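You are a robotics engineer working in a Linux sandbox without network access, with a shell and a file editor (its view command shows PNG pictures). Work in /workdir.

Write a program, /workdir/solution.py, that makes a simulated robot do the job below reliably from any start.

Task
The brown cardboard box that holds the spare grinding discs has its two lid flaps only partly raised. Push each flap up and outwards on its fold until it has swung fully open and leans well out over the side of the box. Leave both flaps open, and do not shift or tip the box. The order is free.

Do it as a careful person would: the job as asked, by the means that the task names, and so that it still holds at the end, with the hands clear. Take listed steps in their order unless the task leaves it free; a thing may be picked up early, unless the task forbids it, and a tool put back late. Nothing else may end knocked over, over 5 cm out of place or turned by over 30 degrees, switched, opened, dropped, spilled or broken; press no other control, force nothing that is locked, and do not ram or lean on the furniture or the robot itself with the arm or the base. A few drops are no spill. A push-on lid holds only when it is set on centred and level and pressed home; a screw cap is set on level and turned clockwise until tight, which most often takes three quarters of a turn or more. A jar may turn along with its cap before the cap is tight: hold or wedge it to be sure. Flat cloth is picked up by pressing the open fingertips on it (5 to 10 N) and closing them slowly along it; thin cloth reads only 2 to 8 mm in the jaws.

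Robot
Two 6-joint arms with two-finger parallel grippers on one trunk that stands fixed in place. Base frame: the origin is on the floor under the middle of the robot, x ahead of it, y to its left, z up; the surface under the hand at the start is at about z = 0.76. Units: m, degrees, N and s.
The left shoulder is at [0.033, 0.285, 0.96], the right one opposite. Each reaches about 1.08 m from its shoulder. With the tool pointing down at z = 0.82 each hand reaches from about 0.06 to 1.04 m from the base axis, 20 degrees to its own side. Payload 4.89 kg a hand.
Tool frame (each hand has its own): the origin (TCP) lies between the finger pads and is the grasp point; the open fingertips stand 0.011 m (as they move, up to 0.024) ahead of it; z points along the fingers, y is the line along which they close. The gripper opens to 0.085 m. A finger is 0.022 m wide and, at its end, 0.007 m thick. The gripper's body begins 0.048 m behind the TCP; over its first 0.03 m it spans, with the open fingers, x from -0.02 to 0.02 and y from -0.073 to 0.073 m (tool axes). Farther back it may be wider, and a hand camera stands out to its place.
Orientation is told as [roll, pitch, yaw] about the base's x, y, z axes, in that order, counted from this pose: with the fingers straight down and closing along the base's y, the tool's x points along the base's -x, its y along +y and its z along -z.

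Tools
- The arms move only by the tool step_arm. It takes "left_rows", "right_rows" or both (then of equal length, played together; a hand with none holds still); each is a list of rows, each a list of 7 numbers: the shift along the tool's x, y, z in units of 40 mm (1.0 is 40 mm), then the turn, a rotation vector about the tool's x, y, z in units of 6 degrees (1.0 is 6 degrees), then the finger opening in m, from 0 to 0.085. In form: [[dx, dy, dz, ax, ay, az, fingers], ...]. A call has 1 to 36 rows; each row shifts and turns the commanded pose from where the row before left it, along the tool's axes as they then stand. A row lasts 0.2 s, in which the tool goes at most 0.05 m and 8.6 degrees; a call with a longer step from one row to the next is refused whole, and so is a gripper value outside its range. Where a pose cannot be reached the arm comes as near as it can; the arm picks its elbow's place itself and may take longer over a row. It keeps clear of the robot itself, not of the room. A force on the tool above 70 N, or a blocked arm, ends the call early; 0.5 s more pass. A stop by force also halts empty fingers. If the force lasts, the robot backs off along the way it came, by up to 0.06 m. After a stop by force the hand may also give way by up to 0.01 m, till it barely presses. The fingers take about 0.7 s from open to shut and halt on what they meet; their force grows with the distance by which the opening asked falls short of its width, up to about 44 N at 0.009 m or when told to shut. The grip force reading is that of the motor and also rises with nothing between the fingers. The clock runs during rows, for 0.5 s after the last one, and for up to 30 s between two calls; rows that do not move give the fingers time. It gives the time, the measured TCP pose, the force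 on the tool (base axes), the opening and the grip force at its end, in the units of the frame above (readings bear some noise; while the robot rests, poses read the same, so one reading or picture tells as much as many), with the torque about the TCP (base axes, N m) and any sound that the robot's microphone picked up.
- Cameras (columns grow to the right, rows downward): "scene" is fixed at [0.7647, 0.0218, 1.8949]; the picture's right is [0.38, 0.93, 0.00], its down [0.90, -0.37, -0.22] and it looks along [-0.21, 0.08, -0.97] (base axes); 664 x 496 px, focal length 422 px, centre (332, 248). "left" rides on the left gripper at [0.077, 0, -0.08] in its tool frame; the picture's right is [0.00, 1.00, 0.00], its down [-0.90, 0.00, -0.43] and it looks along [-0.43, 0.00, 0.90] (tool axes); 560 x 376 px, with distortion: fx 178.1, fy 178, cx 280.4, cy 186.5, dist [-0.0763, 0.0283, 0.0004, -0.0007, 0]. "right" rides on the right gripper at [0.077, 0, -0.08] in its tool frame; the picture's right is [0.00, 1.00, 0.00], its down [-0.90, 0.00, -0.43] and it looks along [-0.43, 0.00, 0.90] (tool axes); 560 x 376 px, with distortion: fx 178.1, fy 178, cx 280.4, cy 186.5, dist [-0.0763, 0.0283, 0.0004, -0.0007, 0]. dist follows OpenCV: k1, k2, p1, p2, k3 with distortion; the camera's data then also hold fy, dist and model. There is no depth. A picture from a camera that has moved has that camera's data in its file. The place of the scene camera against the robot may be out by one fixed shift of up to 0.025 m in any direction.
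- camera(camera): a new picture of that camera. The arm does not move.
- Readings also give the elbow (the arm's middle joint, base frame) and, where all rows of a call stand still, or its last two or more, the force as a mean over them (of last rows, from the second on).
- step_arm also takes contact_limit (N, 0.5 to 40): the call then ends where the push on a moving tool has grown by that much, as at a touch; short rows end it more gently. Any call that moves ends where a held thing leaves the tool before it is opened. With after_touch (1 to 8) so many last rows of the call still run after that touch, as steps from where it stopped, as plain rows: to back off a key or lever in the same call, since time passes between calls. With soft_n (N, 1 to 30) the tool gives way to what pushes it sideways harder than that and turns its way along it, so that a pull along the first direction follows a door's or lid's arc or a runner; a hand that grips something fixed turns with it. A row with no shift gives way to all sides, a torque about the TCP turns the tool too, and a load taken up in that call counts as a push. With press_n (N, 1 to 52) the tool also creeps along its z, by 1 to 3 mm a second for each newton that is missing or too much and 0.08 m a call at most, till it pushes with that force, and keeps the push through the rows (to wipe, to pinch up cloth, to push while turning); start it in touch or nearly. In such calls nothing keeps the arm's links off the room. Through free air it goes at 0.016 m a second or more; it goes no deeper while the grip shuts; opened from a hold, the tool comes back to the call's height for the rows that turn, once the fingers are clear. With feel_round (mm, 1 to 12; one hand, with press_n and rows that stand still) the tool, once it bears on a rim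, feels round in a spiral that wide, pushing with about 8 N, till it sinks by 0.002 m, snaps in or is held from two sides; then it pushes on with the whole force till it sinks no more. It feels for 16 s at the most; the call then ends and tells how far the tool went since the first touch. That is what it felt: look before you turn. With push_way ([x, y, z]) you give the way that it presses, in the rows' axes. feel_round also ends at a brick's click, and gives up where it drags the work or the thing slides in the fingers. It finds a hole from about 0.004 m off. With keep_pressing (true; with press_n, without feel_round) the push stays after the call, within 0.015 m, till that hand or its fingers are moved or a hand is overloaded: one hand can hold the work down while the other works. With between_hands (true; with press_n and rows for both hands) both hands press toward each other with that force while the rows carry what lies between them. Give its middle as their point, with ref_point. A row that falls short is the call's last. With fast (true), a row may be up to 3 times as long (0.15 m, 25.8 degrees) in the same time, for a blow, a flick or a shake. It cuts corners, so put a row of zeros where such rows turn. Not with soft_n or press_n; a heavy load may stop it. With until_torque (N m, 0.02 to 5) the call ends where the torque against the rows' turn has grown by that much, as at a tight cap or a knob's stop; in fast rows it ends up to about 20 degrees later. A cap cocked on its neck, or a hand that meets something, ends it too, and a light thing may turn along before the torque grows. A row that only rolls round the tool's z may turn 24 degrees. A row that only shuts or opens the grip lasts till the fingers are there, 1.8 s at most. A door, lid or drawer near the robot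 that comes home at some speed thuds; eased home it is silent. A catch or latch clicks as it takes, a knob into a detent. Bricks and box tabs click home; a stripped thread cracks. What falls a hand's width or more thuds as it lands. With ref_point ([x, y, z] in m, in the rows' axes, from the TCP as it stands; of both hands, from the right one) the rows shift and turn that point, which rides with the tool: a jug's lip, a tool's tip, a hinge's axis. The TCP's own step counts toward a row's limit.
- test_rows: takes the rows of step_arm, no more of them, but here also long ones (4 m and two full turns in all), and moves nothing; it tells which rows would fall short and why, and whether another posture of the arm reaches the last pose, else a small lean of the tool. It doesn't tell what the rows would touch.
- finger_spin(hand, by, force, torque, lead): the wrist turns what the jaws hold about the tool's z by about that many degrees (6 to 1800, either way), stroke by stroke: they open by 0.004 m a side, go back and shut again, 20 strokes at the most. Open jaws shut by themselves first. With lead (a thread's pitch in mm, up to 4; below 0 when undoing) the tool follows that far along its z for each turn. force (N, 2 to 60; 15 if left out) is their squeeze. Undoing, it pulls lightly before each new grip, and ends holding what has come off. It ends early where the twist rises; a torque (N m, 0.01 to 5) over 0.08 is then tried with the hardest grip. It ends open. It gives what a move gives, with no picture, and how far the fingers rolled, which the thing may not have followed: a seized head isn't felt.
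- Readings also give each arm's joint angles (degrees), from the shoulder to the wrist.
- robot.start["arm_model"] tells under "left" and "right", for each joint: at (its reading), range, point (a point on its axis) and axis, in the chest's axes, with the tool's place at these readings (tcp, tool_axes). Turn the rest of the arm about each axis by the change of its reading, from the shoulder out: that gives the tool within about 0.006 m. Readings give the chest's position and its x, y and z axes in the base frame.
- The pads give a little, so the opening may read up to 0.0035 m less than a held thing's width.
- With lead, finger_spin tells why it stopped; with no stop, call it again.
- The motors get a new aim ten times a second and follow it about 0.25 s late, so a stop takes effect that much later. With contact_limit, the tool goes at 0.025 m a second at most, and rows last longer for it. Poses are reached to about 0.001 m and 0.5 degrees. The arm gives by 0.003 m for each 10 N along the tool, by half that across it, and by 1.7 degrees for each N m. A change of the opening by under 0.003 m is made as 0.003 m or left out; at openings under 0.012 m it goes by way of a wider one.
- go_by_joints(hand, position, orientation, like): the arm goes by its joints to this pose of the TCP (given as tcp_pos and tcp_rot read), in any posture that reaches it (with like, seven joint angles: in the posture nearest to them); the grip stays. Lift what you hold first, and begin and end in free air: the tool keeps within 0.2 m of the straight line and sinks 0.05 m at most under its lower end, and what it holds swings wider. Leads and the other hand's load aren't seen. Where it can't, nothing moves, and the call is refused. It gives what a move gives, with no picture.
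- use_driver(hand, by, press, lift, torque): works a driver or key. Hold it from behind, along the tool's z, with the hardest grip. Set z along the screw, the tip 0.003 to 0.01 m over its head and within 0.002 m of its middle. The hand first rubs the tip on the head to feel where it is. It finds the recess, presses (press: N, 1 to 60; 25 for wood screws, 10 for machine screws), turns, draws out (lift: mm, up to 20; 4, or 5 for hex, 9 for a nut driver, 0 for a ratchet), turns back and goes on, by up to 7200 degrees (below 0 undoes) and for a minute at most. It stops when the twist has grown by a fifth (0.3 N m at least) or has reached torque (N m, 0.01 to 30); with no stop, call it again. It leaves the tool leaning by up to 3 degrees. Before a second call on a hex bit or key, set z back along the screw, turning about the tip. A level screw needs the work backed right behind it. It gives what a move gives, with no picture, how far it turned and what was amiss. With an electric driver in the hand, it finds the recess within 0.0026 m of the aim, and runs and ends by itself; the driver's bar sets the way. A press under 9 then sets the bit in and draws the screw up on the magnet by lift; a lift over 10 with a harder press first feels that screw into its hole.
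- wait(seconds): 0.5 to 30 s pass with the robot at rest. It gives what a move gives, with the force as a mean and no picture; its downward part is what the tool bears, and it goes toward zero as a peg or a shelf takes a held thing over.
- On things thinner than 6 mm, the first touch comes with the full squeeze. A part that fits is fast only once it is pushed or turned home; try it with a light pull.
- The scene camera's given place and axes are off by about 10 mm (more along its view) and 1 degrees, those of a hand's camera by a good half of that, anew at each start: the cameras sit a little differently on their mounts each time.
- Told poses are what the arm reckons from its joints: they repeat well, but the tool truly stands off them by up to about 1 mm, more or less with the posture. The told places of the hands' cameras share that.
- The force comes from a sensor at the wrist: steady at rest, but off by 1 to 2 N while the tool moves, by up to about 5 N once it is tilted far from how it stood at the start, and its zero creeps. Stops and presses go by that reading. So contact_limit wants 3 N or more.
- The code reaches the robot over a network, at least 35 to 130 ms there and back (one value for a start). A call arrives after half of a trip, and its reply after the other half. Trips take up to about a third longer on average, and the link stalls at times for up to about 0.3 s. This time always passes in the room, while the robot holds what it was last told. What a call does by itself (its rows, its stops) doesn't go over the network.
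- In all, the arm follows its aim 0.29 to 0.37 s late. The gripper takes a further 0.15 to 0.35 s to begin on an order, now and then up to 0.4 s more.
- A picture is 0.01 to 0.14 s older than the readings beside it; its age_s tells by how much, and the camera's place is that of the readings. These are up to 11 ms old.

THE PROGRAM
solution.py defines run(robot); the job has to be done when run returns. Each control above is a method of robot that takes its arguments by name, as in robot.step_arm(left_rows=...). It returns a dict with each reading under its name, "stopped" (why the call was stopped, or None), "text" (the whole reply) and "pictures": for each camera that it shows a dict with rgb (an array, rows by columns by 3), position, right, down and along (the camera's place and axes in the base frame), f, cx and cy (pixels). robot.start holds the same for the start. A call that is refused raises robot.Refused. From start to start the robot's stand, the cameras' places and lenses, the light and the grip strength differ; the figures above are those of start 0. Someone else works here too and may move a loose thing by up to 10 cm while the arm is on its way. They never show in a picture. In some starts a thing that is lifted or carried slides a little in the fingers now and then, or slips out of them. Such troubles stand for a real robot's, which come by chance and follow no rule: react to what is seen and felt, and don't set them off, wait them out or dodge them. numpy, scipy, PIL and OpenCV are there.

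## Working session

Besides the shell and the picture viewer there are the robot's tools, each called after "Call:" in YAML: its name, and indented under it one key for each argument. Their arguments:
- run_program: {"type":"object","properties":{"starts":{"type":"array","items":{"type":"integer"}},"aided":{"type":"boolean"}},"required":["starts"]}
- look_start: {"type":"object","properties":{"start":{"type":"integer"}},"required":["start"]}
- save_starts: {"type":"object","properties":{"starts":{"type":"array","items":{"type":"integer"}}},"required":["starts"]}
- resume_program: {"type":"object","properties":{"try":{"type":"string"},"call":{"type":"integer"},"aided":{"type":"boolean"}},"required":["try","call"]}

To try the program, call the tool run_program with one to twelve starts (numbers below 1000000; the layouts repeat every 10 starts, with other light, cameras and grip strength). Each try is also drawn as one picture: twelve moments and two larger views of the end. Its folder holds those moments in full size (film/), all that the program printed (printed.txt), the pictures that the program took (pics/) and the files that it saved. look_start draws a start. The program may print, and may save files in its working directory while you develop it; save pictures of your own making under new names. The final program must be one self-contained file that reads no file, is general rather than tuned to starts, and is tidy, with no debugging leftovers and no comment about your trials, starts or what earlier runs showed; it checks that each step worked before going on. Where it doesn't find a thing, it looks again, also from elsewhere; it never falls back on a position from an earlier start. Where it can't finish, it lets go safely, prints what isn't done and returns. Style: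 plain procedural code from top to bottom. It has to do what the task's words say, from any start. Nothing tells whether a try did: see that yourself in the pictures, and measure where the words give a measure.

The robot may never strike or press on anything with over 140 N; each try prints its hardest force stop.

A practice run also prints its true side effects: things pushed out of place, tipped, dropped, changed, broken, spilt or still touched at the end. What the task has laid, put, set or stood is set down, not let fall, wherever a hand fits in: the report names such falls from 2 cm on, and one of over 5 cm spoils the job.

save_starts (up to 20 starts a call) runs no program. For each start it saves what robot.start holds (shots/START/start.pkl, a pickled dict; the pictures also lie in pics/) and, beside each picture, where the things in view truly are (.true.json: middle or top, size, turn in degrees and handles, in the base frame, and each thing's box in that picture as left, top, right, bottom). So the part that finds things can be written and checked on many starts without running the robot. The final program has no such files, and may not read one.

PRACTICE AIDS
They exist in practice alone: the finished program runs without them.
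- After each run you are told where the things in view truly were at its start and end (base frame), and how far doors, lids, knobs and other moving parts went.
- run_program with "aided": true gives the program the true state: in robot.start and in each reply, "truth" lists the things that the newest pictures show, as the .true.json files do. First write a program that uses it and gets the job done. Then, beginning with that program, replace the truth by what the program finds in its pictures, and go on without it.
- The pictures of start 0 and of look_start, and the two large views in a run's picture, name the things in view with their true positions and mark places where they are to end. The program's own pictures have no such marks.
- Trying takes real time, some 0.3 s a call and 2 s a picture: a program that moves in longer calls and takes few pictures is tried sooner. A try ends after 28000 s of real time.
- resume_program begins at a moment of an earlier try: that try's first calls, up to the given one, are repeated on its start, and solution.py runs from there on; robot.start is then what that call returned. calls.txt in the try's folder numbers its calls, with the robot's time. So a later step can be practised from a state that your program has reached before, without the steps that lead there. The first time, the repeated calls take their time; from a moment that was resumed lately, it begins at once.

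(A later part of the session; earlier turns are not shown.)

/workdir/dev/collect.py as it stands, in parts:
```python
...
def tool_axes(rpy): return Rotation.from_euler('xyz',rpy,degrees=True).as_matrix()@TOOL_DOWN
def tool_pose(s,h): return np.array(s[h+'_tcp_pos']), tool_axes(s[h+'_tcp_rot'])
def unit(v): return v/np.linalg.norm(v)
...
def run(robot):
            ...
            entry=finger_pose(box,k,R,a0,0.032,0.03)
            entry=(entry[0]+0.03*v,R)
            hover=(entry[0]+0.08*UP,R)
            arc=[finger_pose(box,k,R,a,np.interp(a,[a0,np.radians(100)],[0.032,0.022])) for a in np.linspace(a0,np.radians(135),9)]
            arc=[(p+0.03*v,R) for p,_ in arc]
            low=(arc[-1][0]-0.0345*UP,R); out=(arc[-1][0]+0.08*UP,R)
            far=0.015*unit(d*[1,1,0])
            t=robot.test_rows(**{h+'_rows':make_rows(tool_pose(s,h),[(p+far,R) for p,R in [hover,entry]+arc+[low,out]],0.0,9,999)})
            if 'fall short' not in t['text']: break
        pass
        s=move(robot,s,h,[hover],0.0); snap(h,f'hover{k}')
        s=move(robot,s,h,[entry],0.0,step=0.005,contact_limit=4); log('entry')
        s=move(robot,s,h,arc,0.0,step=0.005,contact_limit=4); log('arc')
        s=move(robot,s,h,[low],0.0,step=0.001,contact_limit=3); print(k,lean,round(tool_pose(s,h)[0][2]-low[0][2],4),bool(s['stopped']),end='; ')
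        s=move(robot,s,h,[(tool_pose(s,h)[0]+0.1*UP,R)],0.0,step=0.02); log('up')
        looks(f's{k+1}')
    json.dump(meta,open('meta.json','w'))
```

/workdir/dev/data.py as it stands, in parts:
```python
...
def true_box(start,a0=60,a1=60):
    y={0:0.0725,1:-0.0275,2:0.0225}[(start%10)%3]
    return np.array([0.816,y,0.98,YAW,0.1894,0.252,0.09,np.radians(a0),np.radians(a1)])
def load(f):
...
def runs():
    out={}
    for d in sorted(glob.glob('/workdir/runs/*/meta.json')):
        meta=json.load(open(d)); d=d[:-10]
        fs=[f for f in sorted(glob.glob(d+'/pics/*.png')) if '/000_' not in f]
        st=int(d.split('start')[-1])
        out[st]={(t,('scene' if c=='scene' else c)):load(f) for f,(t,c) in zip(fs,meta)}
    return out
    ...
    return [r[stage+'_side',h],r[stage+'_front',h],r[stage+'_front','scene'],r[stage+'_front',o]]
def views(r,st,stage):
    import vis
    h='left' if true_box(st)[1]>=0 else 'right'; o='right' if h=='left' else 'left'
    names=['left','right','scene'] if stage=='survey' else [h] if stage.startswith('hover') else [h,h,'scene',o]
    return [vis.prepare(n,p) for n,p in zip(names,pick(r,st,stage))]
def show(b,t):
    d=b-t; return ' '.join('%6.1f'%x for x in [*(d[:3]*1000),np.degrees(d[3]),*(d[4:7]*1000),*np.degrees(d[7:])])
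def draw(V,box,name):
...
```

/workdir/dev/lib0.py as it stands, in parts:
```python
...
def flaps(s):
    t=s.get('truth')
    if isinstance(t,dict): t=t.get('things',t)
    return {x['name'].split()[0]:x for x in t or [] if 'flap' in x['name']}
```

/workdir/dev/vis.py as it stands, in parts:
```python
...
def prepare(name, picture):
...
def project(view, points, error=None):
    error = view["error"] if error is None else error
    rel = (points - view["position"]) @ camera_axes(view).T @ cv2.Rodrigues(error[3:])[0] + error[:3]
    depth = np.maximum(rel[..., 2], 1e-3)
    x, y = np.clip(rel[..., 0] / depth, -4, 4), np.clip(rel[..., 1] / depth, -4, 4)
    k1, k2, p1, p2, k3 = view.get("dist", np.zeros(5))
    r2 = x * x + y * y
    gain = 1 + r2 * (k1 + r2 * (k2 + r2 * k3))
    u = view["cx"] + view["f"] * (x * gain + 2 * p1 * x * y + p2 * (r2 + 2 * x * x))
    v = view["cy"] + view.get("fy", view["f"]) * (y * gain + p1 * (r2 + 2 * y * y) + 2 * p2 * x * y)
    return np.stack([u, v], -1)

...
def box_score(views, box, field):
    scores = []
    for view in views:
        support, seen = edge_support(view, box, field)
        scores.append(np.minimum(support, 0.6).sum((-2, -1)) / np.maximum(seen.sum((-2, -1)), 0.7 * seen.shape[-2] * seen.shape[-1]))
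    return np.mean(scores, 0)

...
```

View /workdir/pics/h.png

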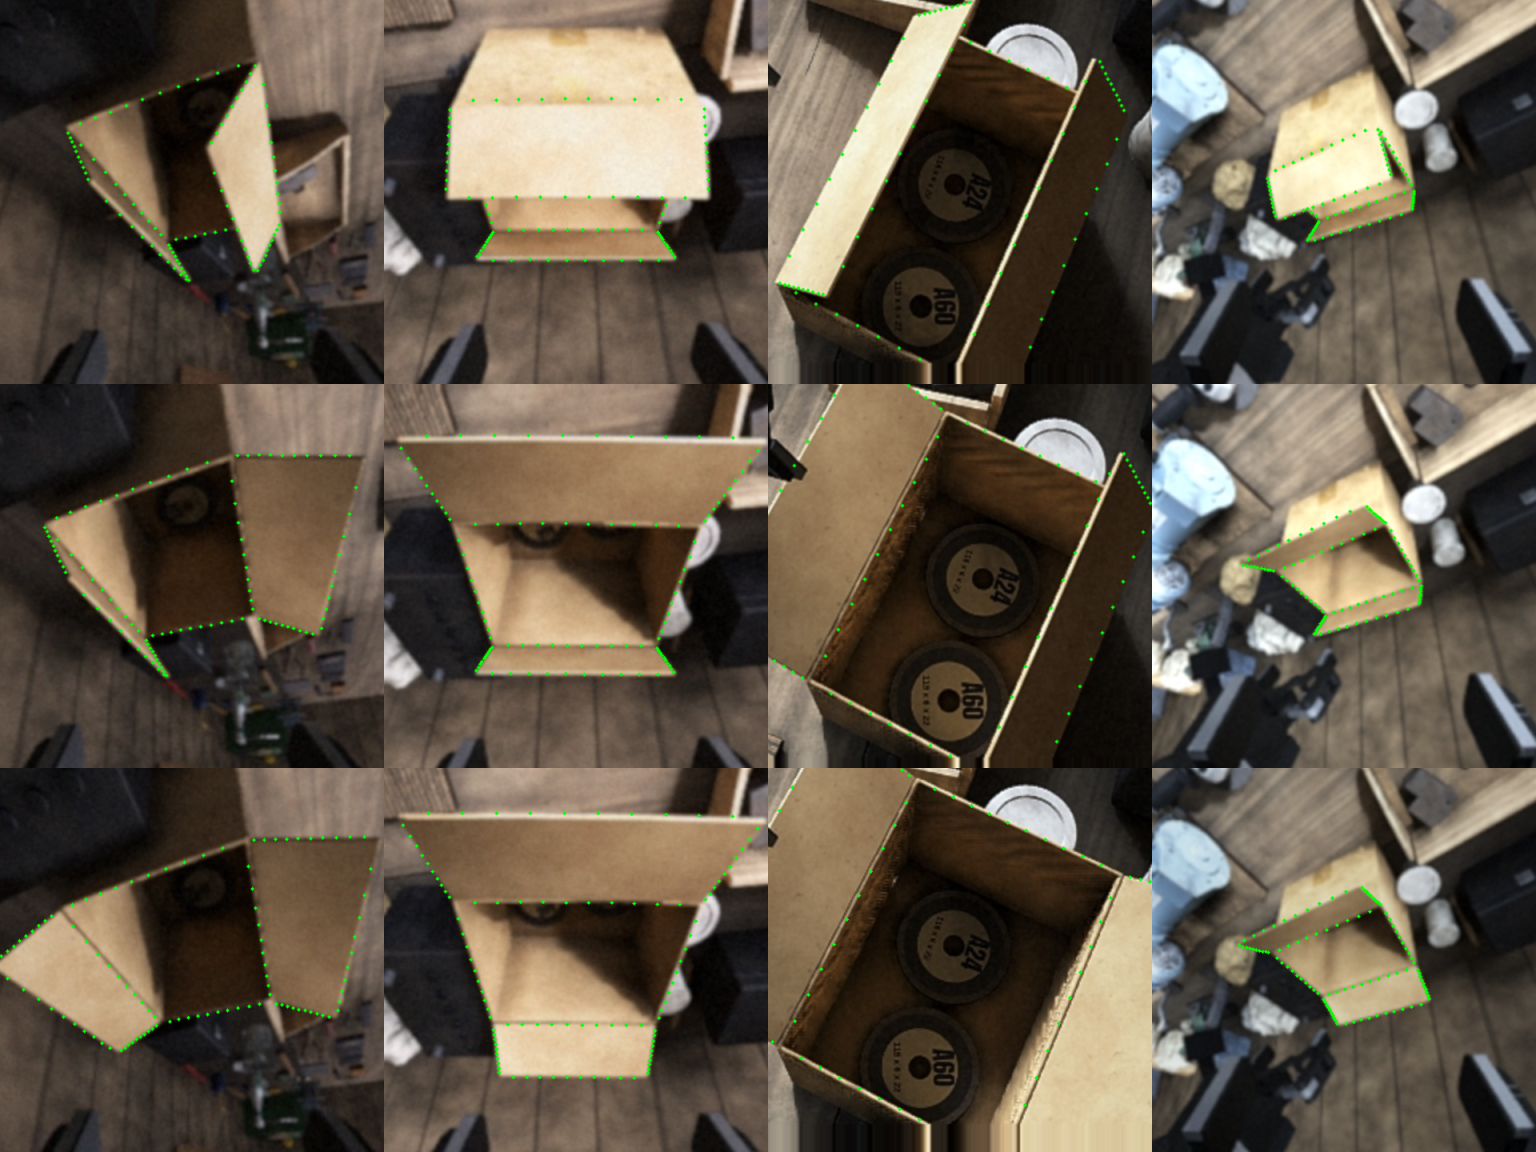

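```bash
cd /workdir; cat > solution.py <<'EOF'
"""Open both lid flaps of the cardboard box.

A wire model of the box (rim and two flaps) is fitted to the edges in pictures from
several viewpoints. The shut fingertips then swing each flap outwards on its fold and
ease it down until its stop is felt. Fresh pictures check every push.
"""
import cv2
import numpy as np
from scipy.optimize import least_squares
from scipy.spatial.transform import Rotation

UP = np.array([0.0, 0.0, 1.0])
BENCH_Z = 0.76

# The robot.
SIDE = {"left": 1, "right": -1}
SHOULDER = np.array([0.033, 0.285, 0.96])
TOOL_DOWN = np.diag([-1.0, 1.0, -1.0])
LENS_IN_TOOL = np.array([0.077, 0.0, -0.08])
FINGERTIP_AHEAD = 0.024
FINGERTIP_HALF = np.array([0.011, 0.007])
WIDE, SHUT = 0.085, 0.0
MAX_ROWS = 36
# How far each camera may sit off its told place (m) and axes (rad).
CAMERA_DOUBT = {"scene": (0.015, 0.018), "left": (0.005, 0.009), "right": (0.005, 0.009)}

# A box is nine numbers: the middle of its rim, the direction from the near fold to the far
# one, the distance between the folds, their length, the depth of a flap, and the angle of
# each flap (0 is shut, pi / 2 is upright).
X, Y, Z, YAW, WIDTH, LENGTH, DEPTH, NEAR, FAR = range(9)
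BOX_DOUBT = np.array([0.05, 0.05, 0.05, 0.3, 0.03, 0.05, 0.015, 0.5, 0.5])
FLAP_NAMES = {NEAR: "front", FAR: "back"}
# Pairs of corners: the outline of each flap, then the rim at both ends.
EDGES = np.array([(2, 3), (0, 1), (0, 2), (1, 3), (6, 7), (4, 5), (4, 6), (5, 7), (0, 4), (1, 5)])
GOOD_FIT = 0.42
GOOD_VIEW = 0.33

# Where the left camera stands (the right one mirrors it) and where both look, in a search.
LOOKOUTS = [
    ((0.45, 0.25, 1.38), (0.80, 0.00, 0.92)),
    ((0.55, 0.20, 1.42), (0.80, 0.00, 0.92)),
    ((0.45, 0.20, 1.40), (0.70, 0.35, 0.92)),
    ((0.45, 0.20, 1.40), (0.70, -0.35, 0.92)),
    ((0.32, 0.22, 1.42), (0.50, 0.00, 0.92)),
]

SWING_TO = np.radians(135)
WELL_OPEN = np.radians(140)
EASE_DOWN = 0.0355
TRIES = 4


def dot(a, b):
    return (a * b).sum(-1)


def unit(v):
    return v / np.maximum(np.linalg.norm(v, axis=-1, keepdims=True), 1e-9)


# ---------------------------------------------------------------- pictures


def make_view(name, picture, offset):
    """A picture with its edge fields; offset corrects the camera's place and axes."""
    rgb = cv2.GaussianBlur(picture["rgb"].astype(np.float32), (0, 0), 1.0)
    level = cv2.GaussianBlur(rgb, (0, 0), 3.0) + 40
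    gx = cv2.Sobel(rgb, cv2.CV_32F, 1, 0, scale=1 / 8) / level
    gy = cv2.Sobel(rgb, cv2.CV_32F, 0, 1, scale=1 / 8) / level
    xx, yy, xy = (gx * gx).mean(2), (gy * gy).mean(2), (gx * gy).mean(2)
    strength = np.sqrt(xx + yy + 1e-12)[..., None]
    # Each pixel holds its edge's doubled normal angle as a vector, longer for more contrast.
    sharp = np.dstack([xx - yy, 2 * xy]) / (strength * (strength + 0.03))
    blur = 4.0 if name == "scene" else 2.5
    soft = cv2.GaussianBlur(sharp, (0, 0), blur) * blur / 1.8
    return dict(picture, name=name, offset=offset, sharp=sharp, soft=soft)


def camera_axes(view):
    return np.array([view["right"], view["down"], view["along"]])


def project(view, points):
    turn = cv2.Rodrigues(view["offset"][3:])[0]
    local = (points - view["position"]) @ (camera_axes(view).T @ turn) + view["offset"][:3]
    depth = np.maximum(local[..., 2], 1e-3)
    x, y = np.clip(local[..., 0] / depth, -4, 4), np.clip(local[..., 1] / depth, -4, 4)
    k1, k2, p1, p2, k3 = view.get("dist", np.zeros(5))
    r2 = x * x + y * y
    gain = 1 + r2 * (k1 + r2 * (k2 + r2 * k3))
    u = view["f"] * (x * gain + 2 * p1 * x * y + p2 * (r2 + 2 * x * x))
    v = view.get("fy", view["f"]) * (y * gain + p1 * (r2 + 2 * y * y) + 2 * p2 * x * y)
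    return np.stack([view["cx"] + u, view["cy"] + v], -1)


def sight_rays(view, pixels):
    lens = np.array([[view["f"], 0, view["cx"]], [0, view.get("fy", view["f"]), view["cy"]], [0, 0, 1]])
    dist = np.array(view.get("dist", np.zeros(5)), float)
    flat = cv2.undistortPoints(pixels.reshape(-1, 1, 2).astype(float), lens, dist)[:, 0]
    return (np.c_[flat, np.ones(len(flat))] @ camera_axes(view)).reshape(*pixels.shape[:-1], 3)


def in_picture(view, pixels):
    height, width = view["rgb"].shape[:2]
    return ((pixels > 2) & (pixels < [width - 3, height - 3])).all(-1)


def lookup(image, pixels):
    height, width = image.shape[:2]
    index = np.clip(pixels + 0.5, 0, [width - 1, height - 1]).astype(int)
    return image[index[..., 1], index[..., 0]]


def line_normals(pixels):
    way = unit(np.gradient(pixels, axis=-2))
    return np.stack([-way[..., 1], way[..., 0]], -1)


def edge_response(field, pixels, normals):
    """How strongly the picture has an edge with this normal at each pixel."""
    nx, ny = normals[..., 0], normals[..., 1]
    return dot(lookup(field, pixels), np.stack([nx * nx - ny * ny, 2 * nx * ny], -1))


# ---------------------------------------------------------------- the box model


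def box_axes(box):
    """Level unit vectors across the folds (away from the robot) and along them."""
    yaw = box[..., YAW]
    across = np.stack([np.cos(yaw), np.sin(yaw), np.zeros_like(yaw)], -1)
    return across, np.cross(UP, across)


def box_corners(box):
    """For each flap: both ends of its fold, then both ends of its free edge."""
    across, along = box_axes(box)
    half = along * box[..., LENGTH, None] / 2
    corners = []
    for flap, out in ((NEAR, -across), (FAR, across)):
        angle = box[..., flap, None]
        fold = box[..., :3] + out * box[..., WIDTH, None] / 2
        edge = fold + box[..., DEPTH, None] * (np.sin(angle) * UP - np.cos(angle) * out)
        corners += [fold - half, fold + half, edge - half, edge + half]
    return np.stack(corners, -2)


def points_between(ends, count):
    share = np.arange(1, count + 1)[:, None] / (count + 1)
    return ends[..., :1, :] * (1 - share) + ends[..., 1:, :] * share


def edge_points(box, count):
    return points_between(box_corners(box)[..., EDGES, :], count)


def unhidden(view, box, points):
    """Which of the points no flap hides from the camera."""
    corners = box_corners(box)[..., None, None, :, :] - view["position"]
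    rays = points - view["position"]
    clear = np.ones(points.shape[:-1], bool)
    for first in (0, 4):
        origin = corners[..., first, :]
        a, b = corners[..., first + 1, :] - origin, corners[..., first + 2, :] - origin
        normal = np.cross(a, b)
        share = dot(origin, normal) / (dot(rays, normal) + 1e-12)
        hit = share[..., None] * rays - origin
        s, t = dot(hit, a) / dot(a, a), dot(hit, b) / dot(b, b)
        clear &= ~((share > 0) & (share < 0.98) & (s > 0) & (s < 1) & (t > 0) & (t < 1))
    return clear


def view_score(view, box, field):
    """How well the picture's edges bear out the box (or each of many boxes)."""
    points = edge_points(box, 6)
    pixels = project(view, points)
    seen = in_picture(view, pixels) & unhidden(view, box, points)
    support = np.minimum(edge_response(view[field], pixels, line_normals(pixels)), 0.6) * seen
    return support.sum((-2, -1)) / np.maximum(seen.sum((-2, -1)), 0.7 * 6 * len(EDGES))


def box_score(views, box, field):
    return np.mean([view_score(view, box, field) for view in views], 0)


def is_cardboard(views, box):
    """Whether the fitted thing has the proportions of a carton and brown flaps."""
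    if not (0.05 < box[DEPTH] < 0.16 and 0.35 < box[DEPTH] / box[WIDTH] < 0.65):
        return False
    lines = edge_points(box, 8)
    faces = (lines[[0, 4]] + lines[[1, 5]]) / 2
    rgb = np.concatenate([lookup(view["rgb"], project(view, faces)) for view in views], 1).astype(float)
    warmth = (rgb[..., 0] - rgb[..., 2]) / (rgb[..., 0] + 25)
    return bool(np.median(warmth, 1).min() > 0.08)


# ---------------------------------------------------------------- finding and fitting the box


def level_edges(views, keep):
    """The long level edges above the bench that all views bear out best, as pairs of ends."""
    found = [np.empty((0, 2, 3))]
    for view in views:
        grey = (255 * np.sqrt(view["rgb"][..., 0] / 255)).astype(np.uint8)
        segments = cv2.createLineSegmentDetector().detect(grey)[0]
        if segments is None:
            continue
        rays = sight_rays(view, segments.reshape(-1, 2, 2))
        rays = rays[(rays[..., 2] < -0.1).all(1)]
        for z in BENCH_Z + np.arange(0.12, 0.42, 0.008):
            ends = view["position"] + rays * (z - view["position"][2]) / rays[..., 2:]
            length = np.linalg.norm(ends[:, 1] - ends[:, 0], axis=1)
            distance = np.linalg.norm(ends.mean(1)[:, :2], axis=1)
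            found.append(ends[(length > 0.14) & (length < 0.45) & (distance < 1.25)])
    ends = np.concatenate(found)
    support = np.zeros(len(ends))
    for view in views:
        pixels = project(view, points_between(ends, 12))
        response = edge_response(view["soft"], pixels, line_normals(pixels))
        support += (np.minimum(response, 0.6) * in_picture(view, pixels)).mean(-1)
    return ends[np.argsort(-support)[:keep]]


def boxes_from_edges(ends):
    """Cartons of many widths and flap angles that have one of these edges as a flap's free edge."""
    middle, span = ends.mean(1), ends[:, 1] - ends[:, 0]
    length = np.linalg.norm(span, axis=1)
    yaw = np.arctan2(span[:, 1], span[:, 0]) % np.pi - np.pi / 2
    across = np.c_[np.cos(yaw), np.sin(yaw), np.zeros_like(yaw)]
    boxes = []
    for side in (-1, 1):
        for width in np.arange(0.12, 0.30, 0.025):
            for angle in np.radians([35, 50, 65, 80]):
                centre = middle - width / 2 * (side * (1 - np.cos(angle)) * across + np.sin(angle) * UP)
                shape = np.tile([width, 0.0, width / 2, angle, angle], (len(ends), 1))
                shape[:, 1] = length
                boxes.append(np.c_[centre, yaw, shape])
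    return np.concatenate(boxes)


def best_distinct(views, boxes, count):
    chosen = []
    for box in boxes[np.argsort(-box_score(views, boxes, "soft"))[:600]]:
        if all(np.abs(box_corners(box) - box_corners(other)).max() > 0.03 for other in chosen):
            chosen.append(box)
            if len(chosen) == count:
                break
    return chosen


def match_edges(view, box, reach):
    """For points on the model's edges, the best picture edge within reach (pixels) sideways."""
    points = edge_points(box, 10)
    pixels = project(view, points)
    normals = line_normals(pixels)
    seen = in_picture(view, pixels) & unhidden(view, box, points)
    steps = np.arange(-reach, reach + 0.1, 0.5)
    probes = pixels[..., None, :] + steps[:, None] * normals[..., None, :]
    response = edge_response(view["sharp"], probes, normals[..., None, :])
    response = 0.5 * response + 0.25 * (np.roll(response, 1, -1) + np.roll(response, -1, -1))
    response *= np.exp(-0.5 * (steps / reach) ** 2)
    place = dot(pixels, normals) + steps[response.argmax(-1)]
    return normals, place, 1.5 * seen * np.clip(response.max(-1) - 0.1, 0, 0.5)


def refine(views, guess):
    """Fit the box and the cameras' offsets together. Returns score, box and corrected views."""
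    offsets = {view["name"]: view["offset"] for view in views}
    names = list(offsets)
    doubt = np.concatenate([BOX_DOUBT] + [np.repeat(CAMERA_DOUBT[name], 3) for name in names])

    def unpack(change):
        values = change * doubt
        shifts = dict(zip(names, values[9:].reshape(-1, 6)))
        return guess + values[:9], [dict(view, offset=shifts[view["name"]]) for view in views]

    def misfit(change, matches, spread):
        box, corrected = unpack(change)
        points = edge_points(box, 10)
        parts = [change]
        for view, (normals, place, weight) in zip(corrected, matches):
            off = (dot(project(view, points), normals) - place) / spread
            parts.append((weight * off / (1 + off * off) ** 0.25).ravel())
        return np.concatenate(parts)

    change = np.concatenate([np.zeros(9)] + [offsets[name] for name in names]) / doubt
    for reach in (13, 9, 6, 4, 3, 2):
        box, corrected = unpack(change)
        matches = [match_edges(view, box, reach) for view in corrected]
        change = least_squares(misfit, change, args=(matches, reach / 3), max_nfev=4).x
    box, corrected = unpack(change)
    return box_score(corrected, box, "sharp"), box, corrected


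def best_fit(views, guesses):
    """The best believable fit from these guesses as (box, corrected views), or None."""
    fits = [refine(views, guess) for guess in guesses]
    for score, box, corrected in sorted(fits, key=lambda fit: -fit[0]):
        if score > GOOD_FIT and is_cardboard(corrected, box):
            return box, corrected
    return None


def fresh_guesses(views):
    return best_distinct(views, boxes_from_edges(level_edges(views, 150)), 10)


def shifted_boxes(box, turns):
    """The box slid about on the bench and turned by each of these angles (degrees)."""
    slide = np.arange(-0.12, 0.121, 0.01)
    grid = np.stack(np.meshgrid(slide, slide, np.radians(turns)), -1).reshape(-1, 3)
    boxes = np.tile(box, (len(grid), 1))
    boxes[:, [X, Y, YAW]] += grid
    return boxes


def with_best_angles(views, box):
    for flap in (NEAR, FAR):
        boxes = np.tile(box, (60, 1))
        boxes[:, flap] = np.radians(np.linspace(3, 180, 60))
        box = boxes[box_score(views, boxes, "soft").argmax()]
    return box


def guesses_near(views, box):
    """Guesses for a box seen before, which may have been moved and whose flaps may stand anyhow."""
    same_place = with_best_angles(views, box)
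    moved = best_distinct(views, shifted_boxes(box, np.arange(-24, 25, 6)), 3)
    return [same_place] + [with_best_angles(views, other) for other in moved]


# ---------------------------------------------------------------- moving the arms


def tool_axes(roll_pitch_yaw):
    return Rotation.from_euler("xyz", roll_pitch_yaw, degrees=True).as_matrix() @ TOOL_DOWN


def tool_pose(state, hand):
    reading = state["reading"]
    return np.array(reading[hand + "_tcp_pos"]), tool_axes(reading[hand + "_tcp_rot"])


def make_rows(pose, targets, opening, step, turn=7.0):
    """Rows through the target poses, none longer than step (m) or turn (degrees)."""
    rows = []
    place, axes = pose
    for next_place, next_axes in targets:
        shift = next_place - place
        spin = Rotation.from_matrix(axes.T @ next_axes).as_rotvec(degrees=True)
        count = int(max(1, np.ceil(np.linalg.norm(shift) / step), np.ceil(np.linalg.norm(spin) / turn)))
        for _ in range(count):
            rows.append((axes.T @ shift / count / 0.04).tolist() + (spin / count / 6).tolist() + [opening])
            axes = axes @ Rotation.from_rotvec(spin / count, degrees=True).as_matrix()
        place, axes = next_place, next_axes
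    return rows


def move(robot, state, hand, targets, opening, step=0.035, **options):
    """Go through the target poses. True if nothing stopped the hand."""
    rows = make_rows(tool_pose(state, hand), targets, opening, step)
    for first in range(0, len(rows), MAX_ROWS):
        state["reading"] = robot.step_arm(**{hand + "_rows": rows[first:first + MAX_ROWS]}, **options)
        if state["reading"]["stopped"]:
            return False
    return True


def is_at(state, hand, pose):
    return np.linalg.norm(tool_pose(state, hand)[0] - pose[0]) < 0.005


def camera_pose(eye, target):
    """The tool pose that puts its camera at eye, with the target in the picture clear of the fingers."""
    way = np.subtract(target, eye)
    lean = np.degrees(np.arctan2(np.hypot(way[0], way[1]), -way[2])) - 12
    axes = tool_axes([0, -lean, np.degrees(np.arctan2(way[1], way[0]))])
    return eye - axes @ LENS_IN_TOOL, axes


def go_look(robot, state, hand, eye, target):
    pose = camera_pose(eye, target)
    # The pose is given twice, so that the hand has come to rest for a picture.
    return is_at(state, hand, pose) or move(robot, state, hand, [pose, pose], WIDE)


def stand_back(robot, state, hand, target, eye=LOOKOUTS[0][0]):
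    return go_look(robot, state, hand, np.multiply(eye, [1, SIDE[hand], 1]), target)


def take_view(robot, state, name):
    return make_view(name, robot.camera(camera=name)["pictures"][name], state["offsets"][name])


# ---------------------------------------------------------------- looking


def working_hand(box):
    return "left" if box[Y] >= 0 else "right"


def look_closely(robot, state, box, round_number, search_anew):
    """Measure the box from one end and from the front. None if the pictures don't agree on it."""
    hand = working_hand(box)
    other = "right" if hand == "left" else "left"
    across, along = box_axes(box)
    side = along * SIDE[hand]
    target = box[:3] + 0.03 * UP
    # Later rounds look from a little higher and farther round.
    above = box[:3] + (box[DEPTH] + 0.145 + 0.03 * round_number) * UP
    if not stand_back(robot, state, other, target):
        return None
    views = []
    for eye in (above - 0.10 * across + 0.27 * side, above - 0.24 * across + 0.04 * (UP + round_number * side)):
        if not go_look(robot, state, hand, eye, target):
            return None
        views.append(take_view(robot, state, hand))
    views += [take_view(robot, state, "scene"), take_view(robot, state, other)]
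    fit = best_fit(views, guesses_near(views, box) + (fresh_guesses(views) if search_anew else []))
    if fit is None:
        return None
    box, views = fit
    if min(view_score(view, box, "sharp") for view in views[:2]) < GOOD_VIEW:
        return None
    state["offsets"].update({view["name"]: view["offset"] for view in views})
    return box


def measure_box(robot, state, box, search_anew=False):
    for round_number in range(3):
        measured = look_closely(robot, state, box, round_number, search_anew)
        if measured is not None:
            return measured
    return None


def find_box(robot, state):
    """Search the bench from one lookout after another, and measure what is found from close by."""
    for eye, target in LOOKOUTS:
        if not all(stand_back(robot, state, hand, target, eye) for hand in SIDE):
            continue
        views = [take_view(robot, state, name) for name in CAMERA_DOUBT]
        fit = best_fit(views, fresh_guesses(views))
        box = None if fit is None else measure_box(robot, state, fit[0], search_anew=True)
        if box is not None:
            return box
    return None


def box_still_there(views, box):
    """Whether the pictures fit the box better where it was measured than anywhere around."""
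    boxes = shifted_boxes(box, [0])
    best = boxes[box_score(views, boxes, "soft").argmax()]
    return np.linalg.norm(best[:2] - box[:2]) < 0.016


# ---------------------------------------------------------------- pushing


def touching_place(box, flap, axes, angle, overlap):
    """Where the TCP is when the shut fingers touch the flap's inside, overlap past its free edge."""
    out = box_axes(box)[0] * (1 if flap == FAR else -1)
    to_edge = np.sin(angle) * UP - np.cos(angle) * out
    inward = -np.sin(angle) * out - np.cos(angle) * UP
    edge = box[:3] + out * box[WIDTH] / 2 + box[DEPTH] * to_edge
    pointing = axes[:, 2]
    if pointing @ inward <= 0:
        # The fingertip meets the flap's face.
        tip = edge - overlap * to_edge
    else:
        # The flap leans over the fingertip, and its free edge meets the finger's side.
        tip = edge + overlap * pointing
        inward = unit(inward - (inward @ pointing) * pointing)
    return tip + inward * (np.abs(inward @ axes[:, :2]) @ FINGERTIP_HALF) - FINGERTIP_AHEAD * pointing


def plan_push(robot, state, hand, box, flap):
    """Poses for one push with the most upright hand that reaches them all, or None."""
    across, along = box_axes(box)
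    out = across * (1 if flap == FAR else -1)
    aside = along * SIDE[hand] * box[LENGTH] / 8
    heading = unit((box[:3] + out * box[WIDTH] / 2 - SHOULDER * [1, SIDE[hand], 1]) * [1, 1, 0])
    gap = box[WIDTH] - box[DEPTH] * (np.cos(box[NEAR]) + np.cos(box[FAR]))
    clearance = min(0.03, gap / 2 - FINGERTIP_HALF[0])
    angles = np.linspace(min(box[flap], SWING_TO - 0.2), SWING_TO, 9)
    # The fingers rise a little faster than the flap's edge, so that friction lifts it and can't wedge it.
    overlaps = box[DEPTH] * np.interp(np.degrees(angles), [60, 100], [0.38, 0.28])
    for lean in range(0, 56, 5):
        axes = tool_axes([0, -lean, np.degrees(np.arctan2(heading[1], heading[0]))])
        arc = [touching_place(box, flap, axes, a, o) + aside for a, o in zip(angles, overlaps)]
        entry = arc[0] - clearance * out
        places = [entry + 0.085 * UP, entry, *arc, arc[-1] - EASE_DOWN * UP, arc[-1] + 0.08 * UP]
        with_margin = [(place + 0.015 * heading, axes) for place in places]
        rows = make_rows(tool_pose(state, hand), with_margin, SHUT, step=1.0, turn=180)
        if "fall short" not in robot.test_rows(**{hand + "_rows": rows})["text"]:
            return [(place, axes) for place in places]
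    return None


def lift_clear(robot, state, hand, height):
    place, axes = tool_pose(state, hand)
    if place[2] < height:
        move(robot, state, hand, [(np.r_[place[:2], height], axes)], SHUT, step=0.015)


def push_flap(robot, state, hand, box, poses):
    """Play one planned push and lift the hand clear. True if it ended at the fold's stop."""
    hover, entry, *arc, low, high = poses
    if not (move(robot, state, hand, [hover, hover], SHUT) and is_at(state, hand, hover)):
        return False
    if not box_still_there([take_view(robot, state, hand)], box):
        return False
    swung = all(move(robot, state, hand, part, SHUT, step=0.005, contact_limit=4) for part in ([entry], arc))
    # The last stretch is slow and straight down, which has the least leverage to tip the box.
    at_stop = swung and not move(robot, state, hand, [low], SHUT, step=0.001, contact_limit=3)
    if not swung and np.linalg.norm(tool_pose(state, hand)[0][:2] - entry[0][:2]) > 0.005:
        move(robot, state, hand, [entry], SHUT, step=0.005, contact_limit=4)
    lift_clear(robot, state, hand, max(hover[0][2], high[0][2]))
    return at_stop


def open_flap(robot, state, box, flap):
    """Push until the stop was felt and the pictures show the flap well open. Returns the box as last seen."""
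    for _ in range(TRIES):
        hand = working_hand(box)
        other = "right" if hand == "left" else "left"
        if not stand_back(robot, state, other, box[:3] + 0.03 * UP):
            break
        poses = plan_push(robot, state, hand, box, flap)
        if poses is None:
            print(f"The {FLAP_NAMES[flap]} flap is out of reach.")
            break
        at_stop = push_flap(robot, state, hand, box, poses)
        expected = box.copy()
        if at_stop:
            expected[flap] = WELL_OPEN
        box = measure_box(robot, state, expected)
        if box is None or (at_stop and box[flap] > WELL_OPEN):
            break
    return box


def open_box(robot, state):
    box = find_box(robot, state)
    if box is None:
        print("Not done: the box was not found, and neither flap was opened.")
        return
    first = box
    # The front flap goes first: the leaning hand passes over it on the way to the back one.
    for flap, name in FLAP_NAMES.items():
        box = open_flap(robot, state, box, flap)
        if box is None:
            print(f"Not done: the box could not be made out after working on its {name} flap.")
            return
        if box[flap] < WELL_OPEN:
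            break
    for flap, name in FLAP_NAMES.items():
        verdict = "Done" if box[flap] > WELL_OPEN else "Not done"
        print(f"{verdict}: the {name} flap stands at {np.degrees(box[flap]):.0f} degrees from shut.")
    print(f"The box stands {1000 * np.linalg.norm(box[:2] - first[:2]):.0f} mm from where it was first measured.")


def run(robot):
    state = {"reading": robot.start, "offsets": {name: np.zeros(6) for name in CAMERA_DOUBT}}
    try:
        open_box(robot, state)
    except robot.Refused as refusal:
        print(f"Not done: the robot refused a call, so the flaps may not be open ({refusal}).")
    for hand in SIDE:
        lift_clear(robot, state, hand, tool_pose(state, hand)[0][2] + 0.05)
        stand_back(robot, state, hand, LOOKOUTS[0][1])
EOF
cd dev; python3 - <<'EOF'
s=open('data.py').read()
s=s.replace("import vis","import sys; sys.path.insert(0,'/workdir'); import solution as vis").replace("vis.prepare(n,p)","vis.make_view(n,p,(off or {}).get(n,np.zeros(6)))").replace("def views(r,st,stage):","def views(r,st,stage,off=None):")
s=s.replace("0.1894,0.252,0.09,","0.1894,0.25,0.094,")
open('data.py','w').write(s)
EOF
cat > t4.py <<'EOF'
import sys; sys.path.insert(0,'/workdir')
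from data import *
from solution import *
import time
R=runs(); rng=np.random.default_rng(0)
def sc(F,b): return '%.2f ['%box_score(F,b,'sharp')+' '.join('%.2f'%view_score(v,b,'sharp') for v in F)+']'
for st in R:
    V=views(R[st],st,'survey'); t=time.time()
    b,F=best_fit(V,fresh_guesses(V)); print(st,'survey %.1fs'%(time.time()-t),show(b,true_box(st)),sc(F,b))
    off={}
    for stage,a in (('s0',(60,60)),('s1',(150,60)),('s2',(150,150))):
        V=views(R[st],st,stage,off); T=true_box(st,*a); t=time.time()
        b0=b.copy()
        if stage!='s0': b0[6+int(stage[1])]=WELL_OPEN
        b,F=best_fit(V,guesses_near(V,b0)+(fresh_guesses(V) if stage=='s0' else []))
        tt=time.time()-t
        off={v['name']:v['offset'] for v in F}
        # displaced prior, wrong angles
        b1=b0.copy(); an=rng.uniform(0,6.3); b1[:2]+=0.1*np.array([np.cos(an),np.sin(an)]); b1[3]+=rng.uniform(-.2,.2); b1[7+rng.integers(2)]=rng.uniform(1,2.6)
        f=best_fit(V,guesses_near(V,b1)); e='None' if f is None else '%.0f'%(1000*np.abs(box_corners(f[0])-box_corners(b)).max())
        hv=''
        if stage!='s2':
            H=views(R[st],st,'hover'+stage[1],off); bs=shifted_boxes(b,[0]); s_=box_score(H,bs,'soft'); d=np.linalg.norm(bs[:,:2]-b[:2],axis=1)
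            hv='hover off %.0f near %.2f far %.2f'%(1000*d[s_.argmax()],s_[d<0.016].max(),s_[d>=0.016].max())
        print('    ',stage,'%.1fs'%tt,show(b,T),sc(F,b),'moved:',e,hv)
EOF
python3 t4.py
```

```text
1 survey 2.0s   -3.1   -1.8   -0.3    0.3    8.3    0.2    3.8    0.9    1.2 0.55 [0.53 0.54 0.59]
     s0 3.5s   -4.8    2.3   -5.6    0.1    6.4    0.3    6.5    0.9    1.6 0.55 [0.54 0.53 0.59 0.54] moved: 0 hover off 0 near 0.52 far 0.28
     s1 1.1s    0.6   -2.1   -4.1   -0.1   -1.6    1.1    3.4   -1.5    2.2 0.57 [0.58 0.59 0.54 0.56] moved: 193 hover off 0 near 0.54 far 0.29
     s2 1.0s    1.6   -1.6   -4.6   -0.0   -0.3    1.5    1.8   -0.1    0.9 0.54 [0.54 0.56 0.52 0.54] moved: 2 
2 survey 1.9s  -10.6    2.8    9.0   -0.1  -25.3   -0.6   -1.1    8.8    3.4 0.45 [0.45 0.44 0.46]Traceback (most recent call last):
  File "/workdir/dev/t4.py", line 15, in <module>
    b,F=best_fit(V,guesses_near(V,b0)+(fresh_guesses(V) if stage=='s0' else []))
    ^^^
TypeError: cannot unpack non-iterable NoneType object
```

```bash
cd /workdir/dev; cat > t5.py <<'EOF'
import sys; sys.path.insert(0,'/workdir')
from data import *
from solution import *
R=runs()
def sc(F,b): return '%.2f ['%box_score(F,b,'sharp')+' '.join('%.2f'%view_score(v,b,'sharp') for v in F)+']'
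st=2; ims=[]
for stage in ('survey','s0'):
    V=views(R[st],st,stage); T=true_box(st)
    for g in [T]+fresh_guesses(V)[:4]:
        s,b,F=refine(V,g); print(stage,show(g,T),'->',show(b,T),sc(F,b),is_cardboard(F,b))
        if g is T: ims.append(draw(F[:3],b,None)); print([np.round(v['offset'],3) for v in F])
cv2.imwrite('/workdir/pics/h.png',np.vstack(ims))
EOF
python3 t5.py
```

```text
survey    0.0    0.0    0.0    0.0    0.0    0.0    0.0    0.0    0.0 ->   -0.3    2.5   -4.7    0.5    4.7   -0.8    3.0    0.7    2.1 0.52 [0.52 0.52 0.51] False
[array([ 0.   ,  0.002, -0.002,  0.002,  0.   ,  0.002]), array([ 0.   , -0.002,  0.001, -0.004, -0.002,  0.   ]), array([-0.005,  0.002,  0.001, -0.011,  0.007, -0.009])]
survey   -8.8   -7.1    7.0    0.6  -19.4   -7.1   -9.0    5.0    5.0 ->   -1.7    2.1   -2.8    0.5    3.9   -1.7    2.1    0.4    2.2 0.52 [0.52 0.52 0.51] False
survey    0.4   -5.1  -16.3    0.6   30.6   -2.2   16.0  -10.0  -10.0 ->   -1.4    1.3   -8.9    0.4    8.6   -0.2    6.3    0.4    2.0 0.51 [0.50 0.52 0.50] False
survey -142.6  342.3 -180.0    7.1    5.6   57.9    3.5   20.0   20.0 -> -138.8  351.3 -188.9    7.0  -16.0   61.3    6.9   20.1   29.6 0.37 [0.41 0.26 0.45] True
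survey    8.7   -3.1  -13.1    0.6  -19.4    2.6   -9.0  -10.0  -10.0 ->  -10.6    2.8    9.0   -0.1  -25.3   -0.6   -1.1    8.8    3.4 0.45 [0.45 0.44 0.46] True
s0    0.0    0.0    0.0    0.0    0.0    0.0    0.0    0.0    0.0 ->   -2.9    0.2   -2.3   -0.2    2.6   -1.7    0.8   -0.3    2.6 0.51 [0.53 0.51 0.51 0.49] False
[array([ 0.006, -0.   , -0.002,  0.003,  0.004,  0.01 ]), array([ 0.006, -0.   , -0.002,  0.003,  0.004,  0.01 ]), array([-0.002, -0.002, -0.001, -0.004,  0.01 ,  0.   ]), array([-0.   , -0.001,  0.001, -0.004, -0.004,  0.002])]
s0    3.3    1.6  -12.4    0.9    5.6   -0.3    3.5    5.0    5.0 ->   -3.1   -0.0   -2.7   -0.1    2.6   -1.5    1.0   -0.3    2.6 0.52 [0.53 0.51 0.53 0.49] False
s0   -3.8   -6.1  -17.8    0.6   55.6   -4.7   28.5  -10.0  -10.0 ->   -3.6   -0.8   -4.9   -0.3    5.1   -0.6    3.0   -0.3    2.3 0.50 [0.52 0.49 0.53 0.48] False
s0   -1.9   -6.3   10.3    0.6  -44.4   -4.7  -21.5    5.0    5.0 ->    4.4   -1.8    1.3   -0.5  -21.8   -0.4   -0.3   15.8    3.1 0.47 [0.37 0.44 0.56 0.49] False
s0   55.2  -36.1  -40.6    0.6  105.6  -51.1   53.5  -25.0  -25.0 ->   56.2  -24.7  -33.1    1.0   83.9  -48.9   45.0  -26.3  -20.3 0.32 [0.19 0.34 0.38 0.36] True
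```

View /workdir/pics/h.png

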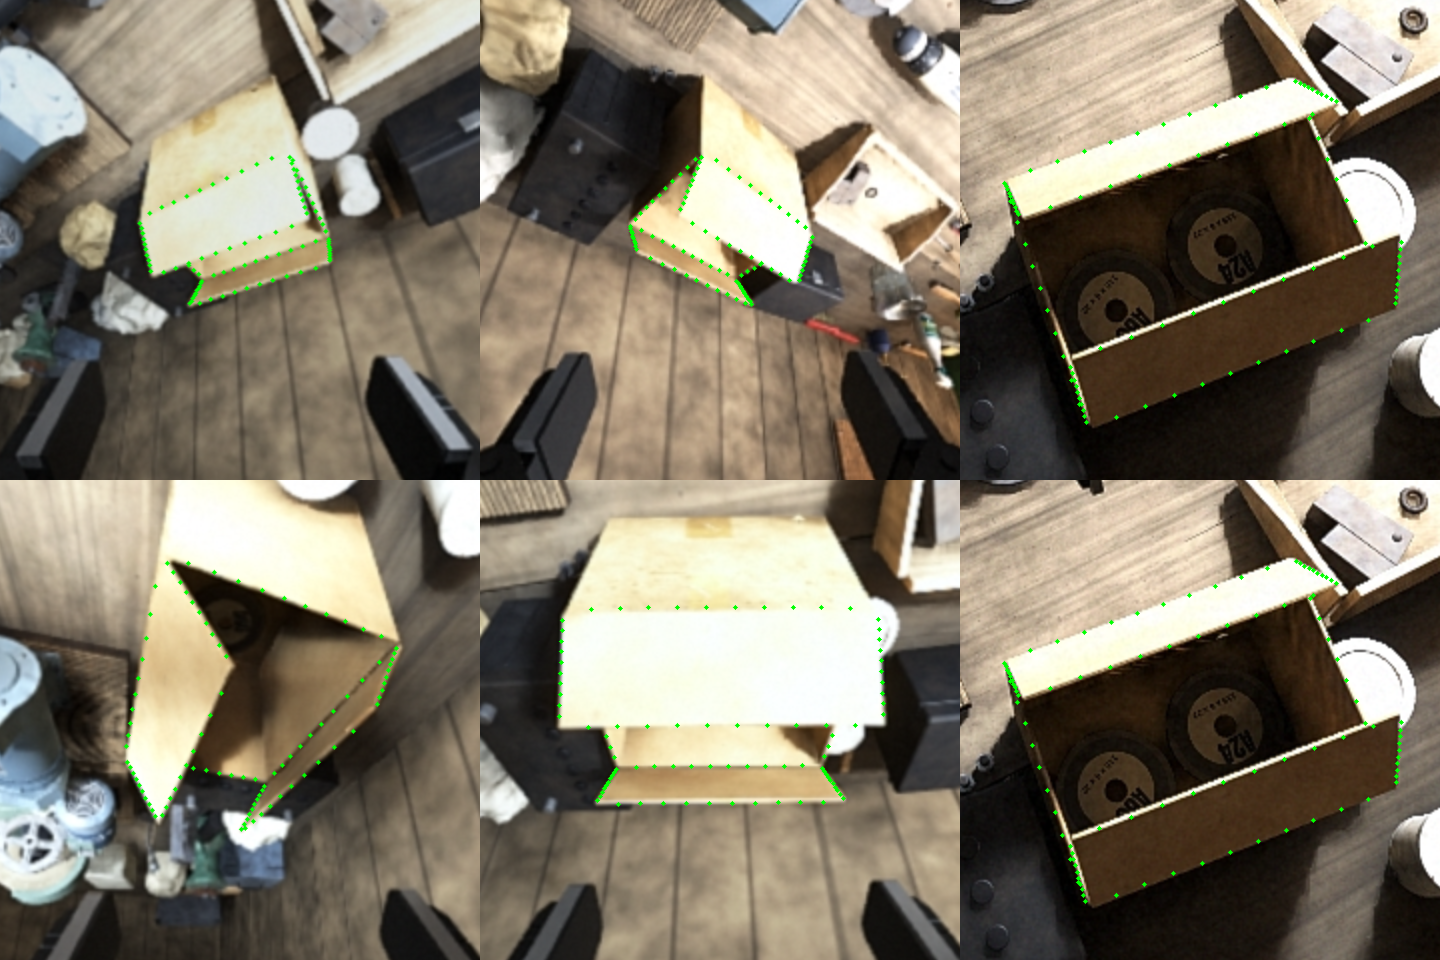

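```bash
cd /workdir; python3 - <<'EOF'
s=open('solution.py').read()
s=s.replace('''def view_score(view, box, field):
    """How well the picture's edges bear out the box (or each of many boxes)."""
    points = edge_points(box, 6)
''','''def view_score(view, box, field, edges=slice(None)):
    """How well the picture bears out these edges of the box (or of each of many boxes)."""
    points = edge_points(box, 6)[..., edges, :, :]
''')
s=s.replace("0.7 * 6 * len(EDGES))","0.7 * seen.shape[-2] * seen.shape[-1])")
s=s.replace('''def box_score(views, box, field):
    return np.mean([view_score(view, box, field) for view in views], 0)''','''def box_score(views, box, field, edges=slice(None)):
    return np.mean([view_score(view, box, field, edges) for view in views], 0)''')
s=s.replace('''GOOD_FIT = 0.42
''','''FLAP_EDGES = {NEAR: [0, 2, 3], FAR: [4, 6, 7]}
RIM_EDGES = [1, 5, 8, 9]
GOOD_FIT = 0.42
''')
s=s.replace('''    return bool(np.median(warmth, 1).min() > 0.08)''','''    overexposed = rgb[..., 0] > 235
    return bool(np.mean((warmth > 0.1) | overexposed) > 0.7)''')
s=s.replace('''def best_distinct(views, boxes, count):
    chosen = []
    for box in boxes[np.argsort(-box_score(views, boxes, "soft"))[:600]]:''','''def best_distinct(views, boxes, count, edges=slice(None)):
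    chosen = []
    for box in boxes[np.argsort(-box_score(views, boxes, "soft", edges))[:600]]:''')
s=s.replace('''    same_place = with_best_angles(views, box)
    moved = best_distinct(views, shifted_boxes(box, np.arange(-24, 25, 6)), 3)
    return [same_place] + [with_best_angles(views, other) for other in moved]''','''    around = shifted_boxes(box, np.arange(-24, 25, 6))
    places = [box] + best_distinct(views, around, 2) + best_distinct(views, around, 3, RIM_EDGES)
    return [with_best_angles(views, place) for place in places]''')
open('solution.py','w').write(s)
EOF
cd dev; cat > t6.py <<'EOF'
import sys; sys.path.insert(0,'/workdir')
from data import *
from solution import *
R=runs(); rng=np.random.default_rng(1); rec=[]
for st in R:
    for stage,a in (('survey',(60,60)),('s0',(60,60)),('s1',(150,60)),('s2',(150,150))):
        V=views(R[st],st,stage); T=true_box(st,*a)
        G=[]
        if stage in('survey','s0'): G+=fresh_guesses(V)
        ok=[]
        if stage!='survey':
          for rep in range(2):
            b1=T.copy(); an=rng.uniform(0,6.3); b1[:2]+=0.1*np.array([np.cos(an),np.sin(an)]); b1[3]+=rng.uniform(-.2,.2); b1[7+rng.integers(2)]=rng.uniform(1,2.6)
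            G+=guesses_near(V,b1)
        for g in G:
            s,b,F=refine(V,g); e=np.abs(box_corners(b)-box_corners(T)).max()
            rec.append((st,['survey','s0','s1','s2'].index(stage),e,s,min(box_score(F,b,'sharp',x) for x in FLAP_EDGES.values()),min(view_score(v,b,'sharp') for v in F[:2]),is_cardboard(F,b),box_score(F,b,'sharp',RIM_EDGES)))
rec=np.array(rec,float); np.save('rec.npy',rec)
np.set_printoptions(precision=2,suppress=True,linewidth=150)
for sg in range(4):
    r=rec[rec[:,1]==sg]
    best=np.array([r[r[:,0]==st][r[r[:,0]==st][:,3].argmax()] for st in R])
    print(sg,'best: maxerr %.3f'%best[:,2].max(),'min',best[:,3:].min(0))
    w=r[r[:,2]>0.03]; w=w[np.argsort(-w[:,3])[:6]]; print(w)
EOF
python3 t6.py
```

```text
0 best: maxerr 0.026 min [0.52 0.48 0.5  1.   0.46]
[[ 5.    0.    0.04  0.49  0.44  0.5   1.    0.44]
 [10.    0.    0.04  0.47  0.34  0.52  1.    0.48]
 [ 4.    0.    0.09  0.47  0.35  0.44  0.    0.36]
 [ 1.    0.    0.06  0.45  0.51  0.37  1.    0.35]
 [ 3.    0.    0.05  0.45  0.4   0.32  1.    0.43]
 [18.    0.    0.04  0.45  0.38  0.31  1.    0.42]]
1 best: maxerr 0.008 min [0.51 0.48 0.48 1.   0.44]
[[ 4.    1.    0.04  0.44  0.39  0.24  1.    0.44]
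 [10.    1.    0.07  0.43  0.34  0.41  1.    0.45]
 [ 7.    1.    0.04  0.42  0.41  0.37  1.    0.34]
 [10.    1.    0.07  0.42  0.34  0.4   1.    0.44]
 [ 1.    1.    0.04  0.4   0.38  0.33  1.    0.33]
 [ 3.    1.    0.04  0.39  0.33  0.27  1.    0.37]]
2 best: maxerr 0.006 min [0.52 0.45 0.48 1.   0.52]
[[14.    2.    0.19  0.53  0.39  0.53  1.    0.58]
 [14.    2.    0.18  0.52  0.38  0.53  1.    0.6 ]
 [ 4.    2.    0.19  0.52  0.47  0.53  1.    0.55]
 [14.    2.    0.18  0.52  0.35  0.52  1.    0.59]
 [ 1.    2.    0.19  0.51  0.4   0.5   1.    0.56]
 [17.    2.    0.19  0.51  0.39  0.52  1.    0.57]]
3 best: maxerr 0.007 min [0.52 0.41 0.49 1.   0.52]
[[10.    3.    0.18  0.52  0.37  0.5   1.    0.57]
 [17.    3.    0.18  0.51  0.35  0.49  1.    0.56]
 [17.    3.    0.18  0.51  0.35  0.49  1.    0.56]
 [ 1.    3.    0.18  0.51  0.35  0.5   1.    0.56]
 [17.    3.    0.18  0.51  0.35  0.49  1.    0.55]
 [ 1.    3.    0.18  0.51  0.36  0.5   1.    0.56]]
```

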